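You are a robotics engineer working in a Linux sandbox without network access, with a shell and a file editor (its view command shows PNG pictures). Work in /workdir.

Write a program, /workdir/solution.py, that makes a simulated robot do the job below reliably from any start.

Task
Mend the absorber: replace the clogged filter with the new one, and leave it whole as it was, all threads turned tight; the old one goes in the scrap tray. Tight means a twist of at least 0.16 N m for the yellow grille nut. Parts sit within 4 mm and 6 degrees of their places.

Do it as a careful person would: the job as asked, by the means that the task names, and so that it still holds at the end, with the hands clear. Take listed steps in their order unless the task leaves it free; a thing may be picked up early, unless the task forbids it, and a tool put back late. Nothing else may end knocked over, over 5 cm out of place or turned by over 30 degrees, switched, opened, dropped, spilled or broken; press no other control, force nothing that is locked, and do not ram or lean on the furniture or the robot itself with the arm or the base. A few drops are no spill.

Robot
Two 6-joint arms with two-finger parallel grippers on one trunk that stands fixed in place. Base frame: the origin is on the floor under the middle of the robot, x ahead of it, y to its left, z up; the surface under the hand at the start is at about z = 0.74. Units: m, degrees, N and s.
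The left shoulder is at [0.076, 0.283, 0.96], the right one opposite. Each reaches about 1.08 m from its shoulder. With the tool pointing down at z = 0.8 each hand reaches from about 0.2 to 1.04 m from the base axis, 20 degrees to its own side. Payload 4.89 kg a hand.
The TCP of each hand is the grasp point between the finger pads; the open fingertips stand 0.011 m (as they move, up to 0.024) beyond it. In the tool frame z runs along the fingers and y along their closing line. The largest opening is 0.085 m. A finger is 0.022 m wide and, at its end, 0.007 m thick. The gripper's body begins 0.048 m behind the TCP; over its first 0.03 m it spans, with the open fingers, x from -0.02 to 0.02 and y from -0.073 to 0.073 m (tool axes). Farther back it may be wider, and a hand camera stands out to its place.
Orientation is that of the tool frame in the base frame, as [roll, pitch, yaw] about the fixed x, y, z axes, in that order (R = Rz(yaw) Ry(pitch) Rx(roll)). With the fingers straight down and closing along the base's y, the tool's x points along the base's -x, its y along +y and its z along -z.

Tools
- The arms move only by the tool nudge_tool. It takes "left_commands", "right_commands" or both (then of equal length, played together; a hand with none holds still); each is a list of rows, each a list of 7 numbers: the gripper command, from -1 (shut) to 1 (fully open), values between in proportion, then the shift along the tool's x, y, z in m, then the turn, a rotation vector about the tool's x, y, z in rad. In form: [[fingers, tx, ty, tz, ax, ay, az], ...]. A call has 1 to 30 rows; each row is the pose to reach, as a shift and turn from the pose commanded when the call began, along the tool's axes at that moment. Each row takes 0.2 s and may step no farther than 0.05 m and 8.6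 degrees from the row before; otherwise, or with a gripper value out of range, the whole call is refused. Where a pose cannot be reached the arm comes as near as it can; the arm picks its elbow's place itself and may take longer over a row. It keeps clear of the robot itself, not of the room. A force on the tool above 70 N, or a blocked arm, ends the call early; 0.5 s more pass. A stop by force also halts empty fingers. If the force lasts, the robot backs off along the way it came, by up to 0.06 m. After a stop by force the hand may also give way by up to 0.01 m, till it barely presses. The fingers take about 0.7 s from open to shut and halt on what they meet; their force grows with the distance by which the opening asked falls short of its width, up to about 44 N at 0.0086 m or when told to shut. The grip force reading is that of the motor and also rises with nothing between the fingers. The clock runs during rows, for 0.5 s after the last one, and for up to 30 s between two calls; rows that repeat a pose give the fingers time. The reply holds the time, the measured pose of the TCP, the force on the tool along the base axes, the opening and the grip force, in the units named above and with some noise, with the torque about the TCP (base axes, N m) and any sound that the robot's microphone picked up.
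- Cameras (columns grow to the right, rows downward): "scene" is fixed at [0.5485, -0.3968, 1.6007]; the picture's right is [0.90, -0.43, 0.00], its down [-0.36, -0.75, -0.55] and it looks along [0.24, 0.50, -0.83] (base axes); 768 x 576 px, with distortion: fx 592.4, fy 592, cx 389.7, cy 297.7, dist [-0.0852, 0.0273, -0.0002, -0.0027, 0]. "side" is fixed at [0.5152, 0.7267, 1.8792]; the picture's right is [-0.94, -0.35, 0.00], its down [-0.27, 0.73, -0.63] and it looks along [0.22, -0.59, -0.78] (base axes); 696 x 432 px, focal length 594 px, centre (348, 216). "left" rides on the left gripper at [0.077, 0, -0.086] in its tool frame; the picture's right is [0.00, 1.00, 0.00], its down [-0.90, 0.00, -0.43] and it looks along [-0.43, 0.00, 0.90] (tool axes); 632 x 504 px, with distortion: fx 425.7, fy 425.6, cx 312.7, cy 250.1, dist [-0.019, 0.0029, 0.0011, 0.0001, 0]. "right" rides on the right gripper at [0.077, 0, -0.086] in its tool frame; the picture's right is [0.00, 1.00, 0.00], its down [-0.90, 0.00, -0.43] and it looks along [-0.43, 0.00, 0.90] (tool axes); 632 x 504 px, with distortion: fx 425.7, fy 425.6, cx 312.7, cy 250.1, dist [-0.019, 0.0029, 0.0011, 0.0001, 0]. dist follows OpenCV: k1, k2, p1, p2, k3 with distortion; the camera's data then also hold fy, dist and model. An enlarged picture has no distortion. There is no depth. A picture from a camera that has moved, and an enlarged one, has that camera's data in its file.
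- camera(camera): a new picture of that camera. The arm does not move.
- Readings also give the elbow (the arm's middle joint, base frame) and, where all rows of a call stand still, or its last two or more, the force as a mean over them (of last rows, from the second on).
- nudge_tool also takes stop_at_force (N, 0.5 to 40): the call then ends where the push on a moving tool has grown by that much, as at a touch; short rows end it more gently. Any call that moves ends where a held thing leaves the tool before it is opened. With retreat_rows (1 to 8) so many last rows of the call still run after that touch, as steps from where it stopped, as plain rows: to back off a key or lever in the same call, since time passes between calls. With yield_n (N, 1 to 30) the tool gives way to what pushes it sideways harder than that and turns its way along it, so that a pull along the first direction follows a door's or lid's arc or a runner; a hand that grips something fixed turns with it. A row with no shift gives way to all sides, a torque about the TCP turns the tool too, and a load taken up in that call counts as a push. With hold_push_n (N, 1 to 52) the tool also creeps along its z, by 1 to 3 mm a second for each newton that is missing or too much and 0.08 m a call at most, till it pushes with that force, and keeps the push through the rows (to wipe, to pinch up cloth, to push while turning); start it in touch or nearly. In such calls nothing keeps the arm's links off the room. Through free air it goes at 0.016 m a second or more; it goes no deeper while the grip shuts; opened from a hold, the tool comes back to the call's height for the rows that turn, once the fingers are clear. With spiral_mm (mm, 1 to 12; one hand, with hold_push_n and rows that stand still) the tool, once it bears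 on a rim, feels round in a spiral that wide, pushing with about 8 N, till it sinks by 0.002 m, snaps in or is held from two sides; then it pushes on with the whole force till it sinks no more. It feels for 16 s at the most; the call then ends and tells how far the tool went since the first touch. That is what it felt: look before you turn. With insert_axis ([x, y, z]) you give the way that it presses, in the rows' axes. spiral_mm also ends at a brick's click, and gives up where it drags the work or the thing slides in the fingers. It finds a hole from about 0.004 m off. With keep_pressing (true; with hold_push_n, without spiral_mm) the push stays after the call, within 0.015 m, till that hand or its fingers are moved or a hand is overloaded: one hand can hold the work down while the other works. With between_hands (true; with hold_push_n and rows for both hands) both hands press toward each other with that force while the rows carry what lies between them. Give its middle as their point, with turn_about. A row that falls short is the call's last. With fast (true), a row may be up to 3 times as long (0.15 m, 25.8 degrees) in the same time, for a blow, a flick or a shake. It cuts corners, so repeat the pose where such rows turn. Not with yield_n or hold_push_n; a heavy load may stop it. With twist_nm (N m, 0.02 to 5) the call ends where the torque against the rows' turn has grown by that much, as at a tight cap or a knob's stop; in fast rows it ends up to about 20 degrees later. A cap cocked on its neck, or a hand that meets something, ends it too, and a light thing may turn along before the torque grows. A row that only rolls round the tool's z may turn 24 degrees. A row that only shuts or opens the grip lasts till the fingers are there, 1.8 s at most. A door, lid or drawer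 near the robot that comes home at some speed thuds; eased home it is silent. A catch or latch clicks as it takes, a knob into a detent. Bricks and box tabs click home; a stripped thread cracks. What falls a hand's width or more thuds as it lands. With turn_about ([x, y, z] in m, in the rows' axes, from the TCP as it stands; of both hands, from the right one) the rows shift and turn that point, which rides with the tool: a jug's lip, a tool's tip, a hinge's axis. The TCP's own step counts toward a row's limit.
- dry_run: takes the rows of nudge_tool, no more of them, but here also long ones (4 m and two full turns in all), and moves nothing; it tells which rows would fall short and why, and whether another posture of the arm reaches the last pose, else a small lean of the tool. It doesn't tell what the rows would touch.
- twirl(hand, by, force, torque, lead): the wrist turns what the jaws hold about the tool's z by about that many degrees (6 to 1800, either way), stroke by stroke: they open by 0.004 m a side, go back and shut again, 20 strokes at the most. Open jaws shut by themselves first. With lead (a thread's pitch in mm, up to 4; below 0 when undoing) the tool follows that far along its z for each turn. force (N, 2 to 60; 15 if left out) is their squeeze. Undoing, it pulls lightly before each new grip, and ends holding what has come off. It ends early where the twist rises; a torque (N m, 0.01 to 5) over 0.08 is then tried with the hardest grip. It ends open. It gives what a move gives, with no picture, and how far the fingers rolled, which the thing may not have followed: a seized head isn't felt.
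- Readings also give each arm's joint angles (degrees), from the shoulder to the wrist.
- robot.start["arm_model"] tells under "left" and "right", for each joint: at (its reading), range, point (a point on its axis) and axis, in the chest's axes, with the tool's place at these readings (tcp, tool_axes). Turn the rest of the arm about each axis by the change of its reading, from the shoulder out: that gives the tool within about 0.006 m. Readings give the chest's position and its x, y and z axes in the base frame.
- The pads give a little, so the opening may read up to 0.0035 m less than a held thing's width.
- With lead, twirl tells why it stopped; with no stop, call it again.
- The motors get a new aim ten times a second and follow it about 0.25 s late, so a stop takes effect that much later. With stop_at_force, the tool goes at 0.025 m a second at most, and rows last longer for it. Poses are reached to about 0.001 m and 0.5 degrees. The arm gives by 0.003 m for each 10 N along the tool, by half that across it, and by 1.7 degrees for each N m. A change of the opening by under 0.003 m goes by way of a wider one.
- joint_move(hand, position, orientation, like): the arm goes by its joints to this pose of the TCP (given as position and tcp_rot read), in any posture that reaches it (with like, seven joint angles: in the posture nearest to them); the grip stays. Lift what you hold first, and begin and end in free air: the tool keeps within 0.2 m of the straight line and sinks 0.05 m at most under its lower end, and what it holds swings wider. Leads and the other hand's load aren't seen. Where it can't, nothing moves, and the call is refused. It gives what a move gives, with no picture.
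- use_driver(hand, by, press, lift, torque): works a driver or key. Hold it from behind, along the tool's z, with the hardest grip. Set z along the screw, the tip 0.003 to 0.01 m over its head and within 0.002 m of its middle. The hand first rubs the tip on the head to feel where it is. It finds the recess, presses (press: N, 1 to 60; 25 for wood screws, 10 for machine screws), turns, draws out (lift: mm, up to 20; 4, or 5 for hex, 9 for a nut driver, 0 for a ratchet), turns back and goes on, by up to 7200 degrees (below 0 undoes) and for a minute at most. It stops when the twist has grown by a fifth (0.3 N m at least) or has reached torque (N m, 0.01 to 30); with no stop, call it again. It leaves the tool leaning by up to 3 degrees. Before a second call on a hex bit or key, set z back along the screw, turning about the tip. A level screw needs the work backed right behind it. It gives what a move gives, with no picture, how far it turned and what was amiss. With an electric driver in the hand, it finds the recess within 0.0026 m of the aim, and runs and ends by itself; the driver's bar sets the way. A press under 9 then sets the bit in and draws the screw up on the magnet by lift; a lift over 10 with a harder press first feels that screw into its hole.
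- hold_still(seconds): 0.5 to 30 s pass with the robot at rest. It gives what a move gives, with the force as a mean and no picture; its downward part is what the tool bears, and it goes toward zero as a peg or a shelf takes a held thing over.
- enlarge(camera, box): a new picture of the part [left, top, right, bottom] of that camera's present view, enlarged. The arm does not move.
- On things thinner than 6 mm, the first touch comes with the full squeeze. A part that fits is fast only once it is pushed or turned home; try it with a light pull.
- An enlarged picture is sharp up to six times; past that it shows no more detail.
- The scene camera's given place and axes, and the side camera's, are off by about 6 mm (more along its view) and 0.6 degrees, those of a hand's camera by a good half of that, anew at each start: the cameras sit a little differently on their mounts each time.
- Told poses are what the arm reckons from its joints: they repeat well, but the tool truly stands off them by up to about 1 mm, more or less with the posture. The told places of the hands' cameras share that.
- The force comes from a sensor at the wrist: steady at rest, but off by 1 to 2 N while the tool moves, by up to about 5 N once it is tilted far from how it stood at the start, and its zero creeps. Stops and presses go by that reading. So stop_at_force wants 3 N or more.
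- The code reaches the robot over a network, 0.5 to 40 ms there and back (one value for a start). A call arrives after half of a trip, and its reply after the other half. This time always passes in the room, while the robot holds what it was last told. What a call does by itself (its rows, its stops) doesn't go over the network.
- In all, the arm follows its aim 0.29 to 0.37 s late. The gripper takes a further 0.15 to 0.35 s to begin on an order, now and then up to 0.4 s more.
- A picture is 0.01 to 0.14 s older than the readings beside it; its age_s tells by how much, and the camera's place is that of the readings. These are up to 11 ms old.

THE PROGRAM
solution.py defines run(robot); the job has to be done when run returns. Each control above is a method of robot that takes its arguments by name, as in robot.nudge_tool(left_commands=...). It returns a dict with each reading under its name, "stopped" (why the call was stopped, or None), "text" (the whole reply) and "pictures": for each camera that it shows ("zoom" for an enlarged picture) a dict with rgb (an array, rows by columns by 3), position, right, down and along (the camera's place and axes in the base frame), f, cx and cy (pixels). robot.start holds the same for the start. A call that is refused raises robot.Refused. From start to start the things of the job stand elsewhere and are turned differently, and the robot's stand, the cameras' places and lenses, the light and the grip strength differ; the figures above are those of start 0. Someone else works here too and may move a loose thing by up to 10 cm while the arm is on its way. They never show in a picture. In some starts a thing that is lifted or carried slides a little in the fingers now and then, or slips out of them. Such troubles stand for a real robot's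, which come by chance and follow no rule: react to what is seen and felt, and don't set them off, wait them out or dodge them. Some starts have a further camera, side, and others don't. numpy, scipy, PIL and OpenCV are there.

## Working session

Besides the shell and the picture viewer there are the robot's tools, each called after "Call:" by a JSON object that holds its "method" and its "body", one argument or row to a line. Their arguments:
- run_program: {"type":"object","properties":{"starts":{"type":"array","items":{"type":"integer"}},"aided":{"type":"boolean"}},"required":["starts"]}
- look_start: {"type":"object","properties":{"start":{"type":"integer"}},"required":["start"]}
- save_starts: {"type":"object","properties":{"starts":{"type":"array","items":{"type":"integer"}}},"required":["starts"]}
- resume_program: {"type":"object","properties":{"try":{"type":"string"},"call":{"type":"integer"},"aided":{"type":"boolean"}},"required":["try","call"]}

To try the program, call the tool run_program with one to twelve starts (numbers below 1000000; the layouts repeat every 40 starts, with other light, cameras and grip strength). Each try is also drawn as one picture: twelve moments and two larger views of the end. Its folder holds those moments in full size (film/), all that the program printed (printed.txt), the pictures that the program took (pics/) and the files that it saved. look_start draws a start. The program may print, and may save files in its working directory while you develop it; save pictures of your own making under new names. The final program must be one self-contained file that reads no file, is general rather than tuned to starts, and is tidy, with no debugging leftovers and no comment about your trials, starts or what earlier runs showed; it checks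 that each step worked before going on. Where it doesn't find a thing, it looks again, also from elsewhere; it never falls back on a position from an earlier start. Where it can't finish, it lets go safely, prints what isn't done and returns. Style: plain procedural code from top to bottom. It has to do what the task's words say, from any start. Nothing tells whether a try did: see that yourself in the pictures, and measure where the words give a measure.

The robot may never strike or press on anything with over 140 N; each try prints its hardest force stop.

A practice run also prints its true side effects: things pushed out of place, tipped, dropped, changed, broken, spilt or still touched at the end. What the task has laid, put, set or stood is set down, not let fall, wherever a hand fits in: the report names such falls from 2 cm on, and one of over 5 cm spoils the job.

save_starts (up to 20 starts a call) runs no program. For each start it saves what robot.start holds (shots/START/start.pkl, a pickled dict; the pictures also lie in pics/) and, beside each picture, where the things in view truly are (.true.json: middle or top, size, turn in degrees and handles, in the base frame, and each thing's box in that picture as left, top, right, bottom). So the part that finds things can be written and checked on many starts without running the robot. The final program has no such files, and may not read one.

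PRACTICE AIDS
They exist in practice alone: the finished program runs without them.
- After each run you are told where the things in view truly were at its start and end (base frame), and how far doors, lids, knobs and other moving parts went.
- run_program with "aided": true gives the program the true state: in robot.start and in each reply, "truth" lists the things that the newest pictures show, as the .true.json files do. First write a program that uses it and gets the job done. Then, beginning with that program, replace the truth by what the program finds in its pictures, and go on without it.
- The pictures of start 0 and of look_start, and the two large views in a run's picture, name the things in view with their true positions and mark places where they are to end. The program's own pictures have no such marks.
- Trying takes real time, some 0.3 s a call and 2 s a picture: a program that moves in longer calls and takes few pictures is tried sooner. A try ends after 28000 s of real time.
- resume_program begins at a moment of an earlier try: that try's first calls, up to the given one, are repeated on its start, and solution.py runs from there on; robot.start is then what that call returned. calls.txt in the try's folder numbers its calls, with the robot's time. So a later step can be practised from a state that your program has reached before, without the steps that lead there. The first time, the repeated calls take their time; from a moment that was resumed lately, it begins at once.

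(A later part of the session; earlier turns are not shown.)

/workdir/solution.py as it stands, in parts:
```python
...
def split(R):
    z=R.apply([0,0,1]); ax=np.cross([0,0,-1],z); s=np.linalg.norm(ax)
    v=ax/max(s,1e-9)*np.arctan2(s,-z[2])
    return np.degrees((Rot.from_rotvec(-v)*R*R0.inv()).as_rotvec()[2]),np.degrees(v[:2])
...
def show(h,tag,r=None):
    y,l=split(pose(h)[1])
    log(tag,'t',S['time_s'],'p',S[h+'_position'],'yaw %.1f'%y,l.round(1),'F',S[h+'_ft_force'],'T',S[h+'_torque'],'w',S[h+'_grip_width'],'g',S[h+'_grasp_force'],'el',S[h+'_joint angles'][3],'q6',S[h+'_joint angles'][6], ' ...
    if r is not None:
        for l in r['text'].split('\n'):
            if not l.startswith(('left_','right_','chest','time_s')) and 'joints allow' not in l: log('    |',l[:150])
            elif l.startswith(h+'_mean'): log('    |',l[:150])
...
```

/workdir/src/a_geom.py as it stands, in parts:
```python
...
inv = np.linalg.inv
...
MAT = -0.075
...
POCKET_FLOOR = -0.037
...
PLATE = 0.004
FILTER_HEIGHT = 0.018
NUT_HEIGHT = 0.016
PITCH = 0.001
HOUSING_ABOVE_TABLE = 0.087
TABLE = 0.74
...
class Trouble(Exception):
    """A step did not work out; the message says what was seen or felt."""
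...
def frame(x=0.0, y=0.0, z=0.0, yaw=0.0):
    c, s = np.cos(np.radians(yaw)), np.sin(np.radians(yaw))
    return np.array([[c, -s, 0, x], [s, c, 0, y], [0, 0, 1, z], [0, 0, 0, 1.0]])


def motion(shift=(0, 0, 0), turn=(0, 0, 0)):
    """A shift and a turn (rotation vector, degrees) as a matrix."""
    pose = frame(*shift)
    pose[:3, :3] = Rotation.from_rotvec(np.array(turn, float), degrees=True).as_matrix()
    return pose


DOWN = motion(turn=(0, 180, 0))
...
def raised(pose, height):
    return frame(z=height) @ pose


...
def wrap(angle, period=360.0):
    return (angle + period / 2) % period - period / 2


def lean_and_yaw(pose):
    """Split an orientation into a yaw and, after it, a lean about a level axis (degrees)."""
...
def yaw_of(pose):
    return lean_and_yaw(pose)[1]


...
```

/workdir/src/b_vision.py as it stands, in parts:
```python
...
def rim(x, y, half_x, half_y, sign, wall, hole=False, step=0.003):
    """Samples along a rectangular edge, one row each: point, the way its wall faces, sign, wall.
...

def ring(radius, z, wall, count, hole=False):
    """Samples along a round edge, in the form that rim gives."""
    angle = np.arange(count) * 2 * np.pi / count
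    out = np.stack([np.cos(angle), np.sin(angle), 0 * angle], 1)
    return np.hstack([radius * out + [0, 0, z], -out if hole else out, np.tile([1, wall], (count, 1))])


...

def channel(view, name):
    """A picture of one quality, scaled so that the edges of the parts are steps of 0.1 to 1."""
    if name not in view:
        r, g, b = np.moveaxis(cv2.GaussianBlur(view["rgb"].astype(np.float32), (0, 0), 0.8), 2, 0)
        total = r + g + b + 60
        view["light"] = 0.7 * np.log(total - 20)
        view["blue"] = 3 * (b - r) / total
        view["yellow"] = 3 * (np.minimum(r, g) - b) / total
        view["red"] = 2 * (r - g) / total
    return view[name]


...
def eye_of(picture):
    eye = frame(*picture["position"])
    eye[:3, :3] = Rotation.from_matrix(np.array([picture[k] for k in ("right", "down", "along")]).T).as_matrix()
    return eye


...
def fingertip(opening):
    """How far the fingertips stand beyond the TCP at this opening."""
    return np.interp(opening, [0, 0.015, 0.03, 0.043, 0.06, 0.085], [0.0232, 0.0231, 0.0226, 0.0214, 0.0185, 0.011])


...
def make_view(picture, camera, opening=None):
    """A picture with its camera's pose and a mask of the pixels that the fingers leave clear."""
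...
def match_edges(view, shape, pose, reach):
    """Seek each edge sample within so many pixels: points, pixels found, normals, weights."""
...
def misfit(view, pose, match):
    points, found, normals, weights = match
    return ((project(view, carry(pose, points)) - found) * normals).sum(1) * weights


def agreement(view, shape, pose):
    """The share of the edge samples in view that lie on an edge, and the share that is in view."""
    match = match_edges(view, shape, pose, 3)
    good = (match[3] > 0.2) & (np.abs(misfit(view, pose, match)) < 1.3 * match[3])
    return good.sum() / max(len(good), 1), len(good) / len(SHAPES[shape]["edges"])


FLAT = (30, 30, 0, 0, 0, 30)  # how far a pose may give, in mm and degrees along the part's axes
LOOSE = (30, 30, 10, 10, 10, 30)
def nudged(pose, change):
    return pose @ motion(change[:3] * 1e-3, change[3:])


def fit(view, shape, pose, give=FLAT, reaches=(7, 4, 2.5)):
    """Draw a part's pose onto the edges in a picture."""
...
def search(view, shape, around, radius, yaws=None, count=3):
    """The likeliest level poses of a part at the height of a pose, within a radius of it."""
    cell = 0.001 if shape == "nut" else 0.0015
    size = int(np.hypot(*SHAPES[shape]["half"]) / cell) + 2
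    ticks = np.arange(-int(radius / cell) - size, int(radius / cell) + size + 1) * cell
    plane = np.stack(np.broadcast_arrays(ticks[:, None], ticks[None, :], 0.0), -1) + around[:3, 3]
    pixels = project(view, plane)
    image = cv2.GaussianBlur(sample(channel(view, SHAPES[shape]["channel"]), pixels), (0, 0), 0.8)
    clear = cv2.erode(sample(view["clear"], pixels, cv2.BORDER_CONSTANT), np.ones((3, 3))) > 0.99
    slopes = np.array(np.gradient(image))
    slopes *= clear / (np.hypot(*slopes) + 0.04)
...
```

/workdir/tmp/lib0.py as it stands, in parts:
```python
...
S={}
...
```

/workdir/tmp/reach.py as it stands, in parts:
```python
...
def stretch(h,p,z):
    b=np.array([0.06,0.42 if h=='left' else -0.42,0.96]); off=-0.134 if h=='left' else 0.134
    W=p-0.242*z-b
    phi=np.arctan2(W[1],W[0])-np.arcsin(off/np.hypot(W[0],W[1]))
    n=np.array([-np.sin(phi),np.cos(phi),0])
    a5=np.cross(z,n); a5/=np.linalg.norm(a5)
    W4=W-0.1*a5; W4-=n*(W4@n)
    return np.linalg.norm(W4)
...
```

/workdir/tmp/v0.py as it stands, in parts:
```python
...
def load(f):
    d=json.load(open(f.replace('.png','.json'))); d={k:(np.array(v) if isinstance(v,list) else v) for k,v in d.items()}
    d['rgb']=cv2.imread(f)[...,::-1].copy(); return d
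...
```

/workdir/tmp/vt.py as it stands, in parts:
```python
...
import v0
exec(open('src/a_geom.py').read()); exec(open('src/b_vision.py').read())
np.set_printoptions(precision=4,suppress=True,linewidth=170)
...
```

```bash
cd /workdir; python3 - <<'EOF'
import pickle,numpy as np
st=pickle.load(open('shots/7/start.pkl','rb'))
print([k for k in st]); m=st['arm_model']['left']
for k,v in m.items():
    if isinstance(v,list) and isinstance(v[0],dict):
        for j in v: print(j)
    else: print(k,v)
print(st['chest position'],st['chest axes'])
print({k:(v if k!='rgb' else None) for k,v in st['pictures']['left'].items()})
import glob
print(np.unique([np.round(pickle.load(open(f,'rb'))['chest position'],3) for f in glob.glob('shots/*/start.pkl')],axis=0))
print(np.array([[*s['left_position'],*s['right_position']] for s in (pickle.load(open(f,'rb')) for f in glob.glob('shots/*/start.pkl'))]).round(2)[:12])
EOF
```

```text
['stopped', 'text', 'time_s', 'left_position', 'left_tcp_rot', 'left_ft_force', 'left_torque', 'left_grip_width', 'left_grasp_force', 'left_joint angles', 'left_elbow', 'right_position', 'right_tcp_rot', 'right_ft_force', 'right_torque', 'right_grip_width', 'right_grasp_force', 'right_joint angles', 'right_elbow', 'chest position', 'chest axes', 'pictures', 'arm_model']
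at [-0.9, 11.94, 0.0, 80.46, 92.32, 90.05, -0.83]
range [[-170.0, 170.0], [-95.0, 112.0], [0.0, 0.0], [2.0, 164.0], [-66.0, 273.0], [-170.0, 170.0], [-175.0, 175.0]]
point [[0.06, 0.42, 0.0], [0.0622, 0.282, 0.0], [0.0622, 0.282, 0.0], [0.148, 0.4144, 0.4158], [0.5397, 0.4206, 0.3994], [0.5417, 0.2936, 0.3994], [0.6415, 0.2952, 0.2992]]
axis [[0.0, 0.0, -1.0], [-0.0157, 0.9999, 0.0], [0.0, 0.0, 0.0], [-0.0157, 0.9999, 0.0], [0.0157, -0.9999, 0.0], [0.9999, 0.0157, -0.0014], [0.0014, -0.0009, 1.0]]
slides [False, False, False, False, False, False, False]
tcp [0.6413, 0.2954, 0.1572]
tool_axes [[-1.0, -0.0012, 0.0014], [-0.0012, 1.0, 0.0009], [-0.0014, 0.0009, -1.0]]
[-0.0001, -0.0001, 0.96] [[1.0, -0.0004, 0.0], [0.0004, 1.0, 0.0], [0.0, 0.0, 1.0]]
{'position': array([0.5659, 0.2963, 1.2018]), 'right': array([-9.0e-04,  1.0e+00,  3.3e-03]), 'down': array([ 9.027e-01, -7.000e-04,  4.302e-01]), 'along': array([ 0.4302,  0.0034, -0.9027]), 'f': 425.7, 'cx': 312.7, 'cy': 250.1, 'fy': 425.6, 'dist': array([-0.019 ,  0.0029,  0.0011,  0.0001,  0.    ]), 'model': 'radial', 'age_s': 0.046, 'rgb': None}
[[-0.   -0.    0.96]]
[[ 0.54  0.15  1.04  0.52 -0.21  1.12]
 [ 0.66  0.28  1.03  0.61 -0.28  1.09]
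 [ 0.71  0.28  1.02  0.53 -0.18  1.07]
 [ 0.52  0.2   1.07  0.65 -0.33  1.09]
 [ 0.62  0.35  1.04  0.58 -0.23  1.05]
 [ 0.59  0.31  1.02  0.53 -0.19  1.12]
 [ 0.66  0.37  1.07  0.55 -0.12  1.03]
 [ 0.52  0.21  1.02  0.53 -0.19  1.02]
 [ 0.52  0.22  1.1   0.61 -0.24  1.05]
 [ 0.5   0.25  1.09  0.69 -0.21  1.02]
 [ 0.56  0.38  1.1   0.55 -0.1   1.07]
 [ 0.56  0.36  1.11  0.52 -0.22  1.07]]
```

```bash
cd /workdir; python3 - <<'EOF'
import re
s=open('src/b_vision.py').read()
old=s[s.index('def ring('):s.index('def channel(')]
new='''def ring(radius, sign, wall, count, hole=False):
    """Samples along a round edge, in the form that rim gives."""
    angle = np.arange(count) * 2 * np.pi / count
    out = np.stack([np.cos(angle), np.sin(angle), 0 * angle], 1)
    return np.hstack([radius * out, -out if hole else out, np.tile([sign, wall], (count, 1))])


def filter_edges(outer_sign, outer_wall, inner_sign, inner_wall):
    cells = [rim(0, y, 0.052, 0.023, inner_sign, inner_wall, hole=True) for y in (-0.029, 0.029)]
    return np.vstack([rim(0, 0, 0.055, 0.055, outer_sign, outer_wall, step=0.002)] + cells)


def grille_edges():
    slots = [rim(x, 0.012 * k, 0.02, 0.0035, 1, np.nan, hole=True, step=0.005)
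             for x in (-0.031, 0.031) for k in range(-4, 5)]
    return np.vstack([rim(0, 0, 0.063, 0.085, 1, PLATE)] + slots)


NUT = dict(channel="yellow", period=0, height=NUT_HEIGHT, half=(0.014, 0.014),
           edges=np.vstack([ring(0.0139, 1, 0.01, 60), ring(0.003, 1, 0, 20, hole=True)]))
FILTER = dict(period=180, height=FILTER_HEIGHT, half=(0.055, 0.055))
SHAPES = {
    "left nut": NUT,
    "right nut": NUT,
    "grille": dict(channel="blue", period=180, height=PLATE, half=(0.063, 0.085), edges=grille_edges()),
    "dust filter": dict(FILTER, channel="light", edges=filter_edges(1, 0, 1, 0)),
    "clogged filter": dict(FILTER, channel="yellow", edges=filter_edges(1, FILTER_HEIGHT, -1, 0.012)),
    "new filter": dict(FILTER, channel="light", edges=filter_edges(-1, FILTER_HEIGHT, 1, 0)),
    "tray": dict(channel="red", period=180, height=0.022, half=(0.075, 0.08),
                 edges=rim(0, 0, 0.075, 0.08, 1, 0.02)),
    "housing": dict(channel="light", period=180, height=-MAT, half=(0.082, 0.102),
                    edges=rim(0, 0, 0.0595, 0.0595, 1, 0, hole=True, step=0.002)),
    "stud": dict(channel="blue", period=0, half=(0.003, 0.003), edges=ring(0.0028, -1, np.nan, 32)),
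}


'''
s=s.replace(old,new)
s=s.replace('cell = 0.001 if shape == "nut" else 0.0015','cell = max(0.0015 if SHAPES[shape]["period"] else 0.001, radius / 200)')
open('src/b_vision.py','w').write(s)
EOF
cat > src/c_arm.py <<'EOF'


# ---------------------------------------------------------------- moving the arms

SIDE = {"left": 1, "right": -1}
OPEN = 0.085
ROLL_LIMIT = 150  # degrees either way that the last joint is used for
CRUISE = 0.07  # the TCP's height over the housing at which a held part clears everything


def order(control, **arguments):
    reply = getattr(S["robot"], control)(**arguments)
    S["readings"].update(reply)
    return reply


def hand_pose(hand):
    """The TCP's pose, with z pointing back up the tool and the camera on the side of -x."""
    pose = frame(*S["readings"][hand + "_position"])
    pose[:3, :3] = Rotation.from_euler("xyz", S["readings"][hand + "_tcp_rot"], degrees=True).as_matrix()
    return pose @ DOWN


def opening(hand):
    return S["readings"][hand + "_grip_width"]


def posture(hand, poses):
    """For one pose or many: the heading of the arm's plane, and how much farther the arm could stretch."""
    up = poses[..., :3, 2]
    wrist = poses[..., :3, 3] + 0.242 * up - S["shoulder"][hand]
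    x, y = wrist[..., 0], wrist[..., 1]
    heading = np.arctan2(y, x) + SIDE[hand] * np.arcsin(0.134 / np.maximum(np.hypot(x, y), 0.134))
    across = np.stack([-np.sin(heading), np.cos(heading), 0 * heading], -1)
    link = np.cross(across, up)
    span = wrist - 0.1 * link / np.linalg.norm(link, axis=-1, keepdims=True)
    span -= across * (span * across).sum(-1, keepdims=True)
    return np.degrees(heading), 0.817 - np.linalg.norm(span, axis=-1)


def wrist_yaw(hand, pose):
    """The pose's yaw, counted so that the last joint stays inside its range."""
    heading = posture(hand, pose)[0]
    return heading + wrap(yaw_of(pose) - heading)


def within_reach(hand, pose, spare=0.006):
    """The pose, drawn in toward the shoulder as far as the arm needs."""
    for _ in range(3):
        way = S["shoulder"][hand][:2] - pose[:2, 3]
        pose = frame(*way / np.linalg.norm(way) * max(spare - posture(hand, pose)[1], 0)) @ pose
    return pose


def play(hand, rows, **stops):
    """Play shifts and turns along the tool's axes; tells why they were stopped, if they were."""
    fingers = 2 * S["fingers"][hand] / OPEN - 1
    return order("nudge_tool", **{hand + "_commands": [[fingers, *map(float, row)] for row in rows]}, **stops)["stopped"]


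def set_fingers(hand, width):
    S["fingers"][hand] = width
    play(hand, np.zeros((3, 6)))


def press(hand, depth=0.0):
    """Push along the tool by so much and stand still; gives the mean force on it."""
    play(hand, [(0, 0, depth, 0, 0, 0)] * 3)
    return np.array(S["readings"].get(hand + "_mean force", S["readings"][hand + "_ft_force"]))


def roll(hand, angle, **stops):
    """Roll about the tool's axis, clockwise as seen from above for a positive angle."""
    count = int(abs(angle) / 23) + 1
    return play(hand, [(0, 0, 0, 0, 0, np.radians(angle) * k / count) for k in range(1, count + 1)], **stops)


def line(hand, start, goal, pace):
    """Poses from start to goal, no more than pace apart."""
    ends = []
    for pose in (start, goal):
        yaw = wrist_yaw(hand, pose)
        lean = Rotation.from_matrix((frame(yaw=-yaw) @ pose)[:3, :3]).as_rotvec(degrees=True)
        ends.append(np.array([*pose[:3, 3], yaw, *lean]))
    change = ends[1] - ends[0]
    count = int(max(np.linalg.norm(change[:3]) / pace, (abs(change[3]) + np.linalg.norm(change[4:])) / 8)) + 1
    return [frame(*p[:4]) @ motion(turn=p[4:]) for p in np.linspace(*ends, count + 1)[1:]]


def follow(hand, poses, **stops):
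    for first in range(0, len(poses), 22):
        start = inv(hand_pose(hand) @ DOWN)
        steps = [start @ pose @ DOWN for pose in poses[first:first + 22]]
        stopped = play(hand, [(*s[:3, 3], *Rotation.from_matrix(s[:3, :3]).as_rotvec()) for s in steps], **stops)
        if stopped:
            return stopped
    return None


def move(hand, goal, pace=0.02):
    stopped = follow(hand, line(hand, hand_pose(hand), goal, pace) + [goal])
    if stopped:
        raise Trouble(f"the {hand} hand was stopped: {stopped}")


def feel(hand, goal, force=4, pace=0.002):
    """Go slowly toward a pose; tells whether something was touched on the way."""
    return bool(follow(hand, line(hand, hand_pose(hand), goal, pace), stop_at_force=force))


def fly(hand, goal):
    """Go up, across and down to a pose."""
    start = hand_pose(hand)
    safe = S["level"] + (CRUISE if S["held"].get(hand) else CRUISE + 0.02)
    first, last = (raised(pose, max(safe - pose[2, 3], 0)) for pose in (start, goal))
    if gap(start, goal) < 0.01 and abs(wrist_yaw(hand, start) - wrist_yaw(hand, goal)) < 10:
        return move(hand, goal)
    poses = []
    for a, b in ((start, first), (first, last), (last, goal)):
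        if not np.allclose(a, b):
            poses += line(hand, a, b, 0.03 if S["held"].get(hand) else 0.04) + [b]
    stopped = follow(hand, [within_reach(hand, pose) for pose in poses[:-1]] + [goal])
    if stopped:
        raise Trouble(f"the {hand} hand was stopped: {stopped}")


def rest(hand):
    """Take a hand back to its own side, high over the table."""
    goal = frame(*S["shoulder"][hand] + (0.44, 0.03 * SIDE[hand], 0.09))
    if gap(hand_pose(hand), goal) > 0.02:
        fly(hand, goal)


def travel(hand, goal):
    """Take a hand to a pose, with the other one out of its way."""
    rest("right" if hand == "left" else "left")
    fly(hand, goal)


def picture(hand):
    return make_view(order("camera", camera=hand)["pictures"][hand], hand, opening(hand))


def look(hand, at, height, yaw=0.0):
    """A picture from an empty hand, taken about so high over a pose."""
    S["fingers"][hand] = OPEN
    z = max(at[2, 3] + height, S["level"] + CRUISE + 0.02)
    travel(hand, within_reach(hand, frame(*at[:2, 3], z, yaw), 0.015))
    return picture(hand)
EOF
```

```text
(no output)
```

```bash
cd /workdir; cat > src/d_find.py <<'EOF'


# ---------------------------------------------------------------- finding things

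def resting_heights(name):
    """The heights at which a part's top can come to lie level, the one it had last first."""
    floors = {"tray": [MAT], "housing": [MAT], "grille": [0, MAT]}.get(name, [MAT, 0, POCKET_FLOOR])
    heights = [S["level"] + floor + SHAPES[name]["height"] for floor in floors]
    if name in S["parts"]:
        last = S["parts"][name][2, 3]
        heights = [last] + [height for height in heights if abs(height - last) > 0.003]
    return heights


def merit(view, name, pose):
    """How well a picture bears out that the part is there: 0 not at all, 1 fully."""
    share, in_view = agreement(view, name, pose)
    return share * min(1, in_view / 0.6)


def recognise(view, name, around, radius, give=FLAT):
    """The pose of a part that a picture shows within a radius of a pose, or None."""
    best, best_merit = None, 0.5
    for height in resting_heights(name):
        for guess in search(view, name, frame(*around[:2, 3], height), radius):
            pose = fit(view, name, guess, give)
            if merit(view, name, pose) > best_merit:
                best, best_merit = pose, merit(view, name, pose)
        if best_merit > 0.7:
            break
    return best


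def sweep():
    """Pictures from high up that, between them, cover the table within the arms' reach."""
    for x in (0.72, 0.45, 0.9):
        for y in (0.15, -0.25, 0.5):
            below = frame(x, y, S["level"] + MAT)
            yield look("left" if y > 0 else "right", below, 0.4), frame(x=0.1) @ below


def solve_mount(hand, views, give):
    """Fit the error of a camera's mount, and with it the grille's pose, to pictures of the grille."""
    matches = []
    for view in views:
        pose = recognise(view, "grille", S["parts"]["grille"], 0.03, LOOSE)
        if pose is not None:
            matches.append((view, match_edges(view, "grille", pose, 2.5)))
    if not matches:
        raise Trouble(f"the {hand} camera does not show the grille")

    def misfits(change):
        S["mount"][hand] = nudged(np.eye(4), change[:6] * (3.5, 3.5, 5, 0.35, 0.35, 0.35))
        grille = nudged(S["parts"]["grille"], change[6:] * give)
        return np.concatenate([0.15 * misfit(view, grille, match) for view, match in matches] + [change])

    change = least_squares(misfits, np.zeros(12), x_scale=0.1).x
    misfits(change)
    return nudged(S["parts"]["grille"], change[6:] * give)


def calibrate(hand):
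    """Picture the grille with the hand turned three ways, which shows how the camera really sits."""
    grille = S["parts"]["grille"]
    heading = posture(hand, grille)[0]
    return [look(hand, grille, height, heading + yaw) for yaw, height in ((0, 0.2), (0, 0.1), (-90, 0.1), (90, 0.1))]


def touch_handle():
    """Feel the height of the grille's handle with shut fingers; gives the height of the housing."""
    top = raised(S["parts"]["grille"], HANDLE_HEIGHT + fingertip(0))
    top = frame(*top[:3, 3], posture("left", top)[0])
    S["fingers"]["left"] = 0
    travel("left", raised(top, 0.015))
    set_fingers("left", 0)
    touched = feel("left", raised(top, -0.012))
    press("left", 0.0005)
    height = hand_pose("left")[2, 3] - fingertip(0) - HANDLE_HEIGHT - PLATE
    move("left", raised(top, 0.04))
    if not touched:
        raise Trouble("the grille's handle is not where the pictures show it")
    return height


def find_absorber():
    for view, around in sweep():
        pose = recognise(view, "grille", around, 0.4, LOOSE)
        if pose is not None:
            pose = recognise(look("left", pose, 0.2), "grille", pose, 0.05, LOOSE)
        if pose is not None:
            break
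    else:
        raise Trouble("the absorber is not to be seen")
    S["parts"]["grille"] = frame(*pose[:3, 3], wrap(yaw_of(pose), 180))
    views = calibrate("left")
    S["parts"]["grille"] = solve_mount("left", views, (30, 30, 30, 0, 0, 30))
    S["level"] = touch_handle()
    S["parts"]["grille"][2, 3] = S["level"] + PLATE
    S["parts"]["grille"] = solve_mount("left", views, (30, 30, 0, 0, 0, 30))
    solve_mount("right", calibrate("right"), (1, 1, 0.5, 0, 0, 0.3))
    S["parts"]["housing"] = raised(S["parts"]["grille"], -PLATE)
EOF
sed -i 's/^NUT_HEIGHT = 0.016/NUT_HEIGHT = 0.016\nHANDLE_HEIGHT = 0.016/' src/a_geom.py
cat > src/dev_shim.py <<'EOF'


# ================================================================ dev shim
import pickle as _pk, time as _time, traceback as _tb
np.set_printoptions(precision=4, suppress=True, linewidth=200)
_LOG = open('log.txt', 'w')
_N = [0]
_TR = {}
def log(*a): print(*a, file=_LOG, flush=True)
def P(T):
    if T is None: return 'None'
    l, y = lean_and_yaw(T); return '[%.4f %.4f %.4f] yaw %.1f lean %.1f %.1f' % (*T[:3, 3], y, *l[:2])
_order = order
_TN = {'grille': 'blue grille', 'dust filter': 'white dust filter', 'left nut': 'yellow grille nut', 'right nut': 'yellow grille nut', 'tray': 'scrap tray', 'housing': 'absorber housing'}
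def truth_of(name):
    return [t for t in _TR.get('now', []) if t['name'] == _TN.get(name, name)]
def tstr(name):
    return ' '.join('T%s yaw %s tilt %s' % (t.get('centre', t.get('top')), t.get('yaw'), t.get('tilt')) for t in truth_of(name))
def order(control, **kw):
    r = _order(control, **kw); _N[0] += 1
    if 'truth' in r: _TR['now'] = r['truth']
    if control == 'nudge_tool':
        h = 'left' if 'left_commands' in kw else 'right'; rows = kw[h + '_commands']
        log('   %d t%.0f %s n%d %s F%s Tz%s w%.4f q6 %.0f %s %s' % (_N[0], r['time_s'], h[0], len(rows), P(hand_pose(h)), r.get(h + '_mean force', r[h + '_ft_force']), r[h + '_torque'][2], r[h + '_grip_width'], r[h + '_joint angles'][6], {k: v for k, v in kw.items() if 'commands' not in k} or '', ('STOP ' + r['stopped'][:110]) if r['stopped'] else ''))
        for l in r['text'].split('\n'):
            if not l.startswith(('left_', 'right_', 'chest', 'time_s', 'stopped')) and 'joints allow' not in l and l.strip(): log('      |', l[:200])
    return r
_picture = picture
_VIEWS = []
def picture(hand):
    v = _picture(hand); v['n'] = _N[0]
    log('   %d picture %s' % (_N[0], hand))
    _VIEWS.append(dict(n=_N[0], hand=hand, opening=opening(hand), mount=dict(S['mount']), level=S['level'], truth=_TR.get('now'), held=dict(S['held']), parts={k: p.copy() for k, p in S['parts'].items()}, pose=hand_pose(hand)))
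    return v
_recognise = recognise
def recognise(view, name, around, radius, *a, **k):
    t = _time.time(); p = _recognise(view, name, around, radius, *a, **k)
    log('  recognise', name, 'r', radius, P(p), '' if p is None else np.round(agreement(view, name, p), 2), tstr(name), '%.1fs' % (_time.time() - t))
    return p
def _wrap(name, show=lambda r: r):
    f = globals()[name]
    def g(*a, **k):
        log('>', name, *[P(x) if isinstance(x, np.ndarray) and x.shape == (4, 4) else x for x in a if isinstance(x, (str, float, int, np.ndarray))])
        try: r = f(*a, **k)
        except Trouble as e:
            log('!', name, e); raise
        if r is not None: log('<', name, P(r) if isinstance(r, np.ndarray) and r.shape == (4, 4) else show(r))
        return r
    globals()[name] = g
for _n in ('solve_mount', 'touch_handle', 'locate', 'pick', 'put', 'bring', 'unscrew', 'screw_on', 'in_hand', 'find_stud', 'tighten', 'set_aside'):
    if _n in globals(): _wrap(_n)
_run = run
def run(robot):
    t = _time.time()
    try: _run(robot)
    except Exception: log(_tb.format_exc()); raise
    finally:
        _pk.dump(dict(views=_VIEWS, mount=S.get('mount'), eye=S.get('eye in tool'), level=S.get('level'), parts=S.get('parts'), bare=S.get('bare')), open('state.pkl', 'wb'))
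        log('real', _time.time() - t, 'calls', _N[0])
EOF
cat > tmp/probe_run.py <<'EOF'


def begin(robot):
    S.clear()
    start = robot.start
    S.update(robot=robot, readings=dict(start), mount={}, parts={}, held={}, level=TABLE + HOUSING_ABOVE_TABLE)
    S["fingers"] = {hand: OPEN for hand in SIDE}
    S["shoulder"] = {hand: np.add(start["chest position"], start["arm_model"][hand]["point"][0]) for hand in SIDE}
    S["eye in tool"] = {hand: inv(hand_pose(hand) @ DOWN) @ eye_of(start["pictures"][hand]) for hand in SIDE}


def run(robot):
    begin(robot)
    find_absorber()
    log('level', S['level'], P(S['parts']['grille']))
    for h in SIDE: log('mount', h, S['mount'][h][:3, 3] * 1000, Rotation.from_matrix(S['mount'][h][:3, :3]).as_rotvec(degrees=True))
    H = S['parts']['housing']
    v = look('right', H @ frame(-0.08, -0.2, MAT), 0.3)
    for n in ('tray', 'new filter'): S['parts'][n] = recognise(v, n, H @ frame(0, -0.25), 0.3)
    for n in ('tray', 'new filter'):
        v = look('right', S['parts'][n], 0.15); recognise(v, n, S['parts'][n], 0.12)
    v = look('left', H @ frame(-0.08, 0.22, MAT), 0.35)
    for n, y in (('left nut', 0.073), ('right nut', -0.073)):
        S['parts'][n] = H @ frame(0, y, 0.02)
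        v = look('left', S['parts'][n], 0.08); recognise(v, n, S['parts'][n], 0.02)
        recognise(v, 'grille', H, 0.02, LOOSE)
EOF
cat src/a_geom.py src/b_vision.py src/c_arm.py src/d_find.py tmp/probe_run.py src/dev_shim.py > solution.py
```

```text
(no output)
```

Call:
{"method": "run_program", "body": {
  "starts": [0,21,29,31],
  "aided": true
}}

```text
start 0: the program ran to its end; ended at 83 s after 42 calls; force stops 0; side effects: none; picture: runs/015_start0/film.png
truly, at the start (base frame, m): new filter middle [0.905, -0.075, 0.761], turned -90.0 degrees; white dust filter middle [0.82, 0.12, 0.817], turned -90.0 degrees; blue grille middle [0.82, 0.12, 0.837], turned -90.0 degrees; yellow grille nut middle [0.82, 0.193, 0.839], turned -90.0 degrees; yellow grille nut middle [0.82, 0.047, 0.839], turned -90.0 degrees; scrap tray top [0.738, -0.15, 0.756], turned -90.0 degrees; scrap tray middle [0.738, -0.15, 0.763], turned -90.0 degrees
truly, at the end (base frame, m): new filter middle [0.905, -0.075, 0.761], turned -90.0 degrees; white dust filter middle [0.82, 0.12, 0.817], turned -90.0 degrees; blue grille middle [0.82, 0.12, 0.837], turned -90.0 degrees; yellow grille nut middle [0.82, 0.193, 0.839], turned -90.0 degrees; yellow grille nut middle [0.82, 0.047, 0.839], turned -90.0 degrees; scrap tray top [0.738, -0.15, 0.756], turned -90.0 degrees; absorber housing middle [0.82, 0.12, 0.795], turned -90.0 degrees; absorber work board middle [0.81, 0.12, 0.75], turned -90.0 degrees; scrap tray middle [0.738, -0.15, 0.763], turned -90.0 degrees; absorber leaflet middle [1.11, 0.058, 0.873], turned -97.0 degrees

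start 21: the program ran to its end; ended at 87 s after 42 calls; force stops 0; side effects: none; picture: runs/015_start21/film.png
truly, at the start (base frame, m): new filter middle [1.005, 0.025, 0.761], turned -90.0 degrees; white dust filter middle [0.92, 0.22, 0.817], turned -90.0 degrees; blue grille middle [0.92, 0.22, 0.837], turned -90.0 degrees; yellow grille nut middle [0.92, 0.293, 0.839], turned -90.0 degrees; yellow grille nut middle [0.92, 0.147, 0.839], turned -90.0 degrees; scrap tray top [0.838, -0.05, 0.756], turned -90.0 degrees; scrap tray middle [0.838, -0.05, 0.763], turned -90.0 degrees
truly, at the end (base frame, m): new filter middle [1.005, 0.025, 0.761], turned -90.0 degrees; white dust filter middle [0.92, 0.22, 0.817], turned -90.0 degrees; blue grille middle [0.92, 0.22, 0.837], turned -90.0 degrees; yellow grille nut middle [0.92, 0.293, 0.839], turned -90.0 degrees; yellow grille nut middle [0.92, 0.147, 0.839], turned -90.0 degrees; scrap tray top [0.838, -0.05, 0.756], turned -90.0 degrees; absorber housing middle [0.92, 0.22, 0.795], turned -90.0 degrees; absorber work board middle [0.91, 0.22, 0.75], turned -90.0 degrees; scrap tray middle [0.838, -0.05, 0.763], turned -90.0 degrees; absorber leaflet middle [1.201, 0.201, 0.873], turned -87.0 degrees

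start 29: the program ran to its end; ended at 83 s after 42 calls; force stops 0; side effects: none; picture: runs/015_start29/film.png
truly, at the start (base frame, m): new filter middle [0.948, -0.146, 0.761], turned -7.0 degrees; white dust filter middle [0.87, 0.07, 0.817], turned -90.0 degrees; blue grille middle [0.87, 0.07, 0.837], turned -90.0 degrees; yellow grille nut middle [0.87, 0.143, 0.839], turned -90.0 degrees; yellow grille nut middle [0.87, -0.003, 0.839], turned -90.0 degrees; scrap tray top [0.788, -0.2, 0.756], turned -90.0 degrees; scrap tray middle [0.788, -0.2, 0.763], turned -90.0 degrees; absorber housing middle [0.87, 0.07, 0.795], turned -90.0 degrees
truly, at the end (base frame, m): new filter middle [0.948, -0.146, 0.761], turned -7.0 degrees; white dust filter middle [0.87, 0.07, 0.817], turned -90.0 degrees; blue grille middle [0.87, 0.07, 0.837], turned -90.0 degrees; yellow grille nut middle [0.87, 0.143, 0.839], turned -90.0 degrees; yellow grille nut middle [0.87, -0.003, 0.839], turned -90.0 degrees; scrap tray top [0.788, -0.2, 0.756], turned -90.0 degrees; absorber housing middle [0.87, 0.07, 0.795], turned -90.0 degrees; absorber work board middle [0.86, 0.07, 0.75], turned -90.0 degrees; scrap tray middle [0.788, -0.2, 0.763], turned -90.0 degrees; absorber leaflet middle [1.142, 0.064, 0.873], turned -90.0 degrees

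start 31: the program ran to its end; ended at 82 s after 42 calls; force stops 0; side effects: none; picture: runs/015_start31/film.png
truly, at the start (base frame, m): new filter middle [0.941, -0.156, 0.761], turned 0.0 degrees; white dust filter middle [0.87, 0.12, 0.817], turned -90.0 degrees; blue grille middle [0.87, 0.12, 0.837], turned -90.0 degrees; yellow grille nut middle [0.87, 0.193, 0.839], turned -90.0 degrees; yellow grille nut middle [0.87, 0.047, 0.839], turned -90.0 degrees; scrap tray top [0.788, -0.15, 0.756], turned -90.0 degrees; scrap tray middle [0.788, -0.15, 0.763], turned -90.0 degrees
truly, at the end (base frame, m): new filter middle [0.941, -0.156, 0.761], turned 0.0 degrees; white dust filter middle [0.87, 0.12, 0.817], turned -90.0 degrees; blue grille middle [0.87, 0.12, 0.837], turned -90.0 degrees; yellow grille nut middle [0.87, 0.193, 0.839], turned -90.0 degrees; yellow grille nut middle [0.87, 0.047, 0.839], turned -90.0 degrees; scrap tray top [0.788, -0.15, 0.756], turned -90.0 degrees; absorber housing middle [0.87, 0.12, 0.795], turned -90.0 degrees; absorber work board middle [0.86, 0.12, 0.75], turned -90.0 degrees; scrap tray middle [0.788, -0.15, 0.763], turned -90.0 degrees; absorber leaflet middle [1.169, 0.128, 0.873], turned -92.0 degrees
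```

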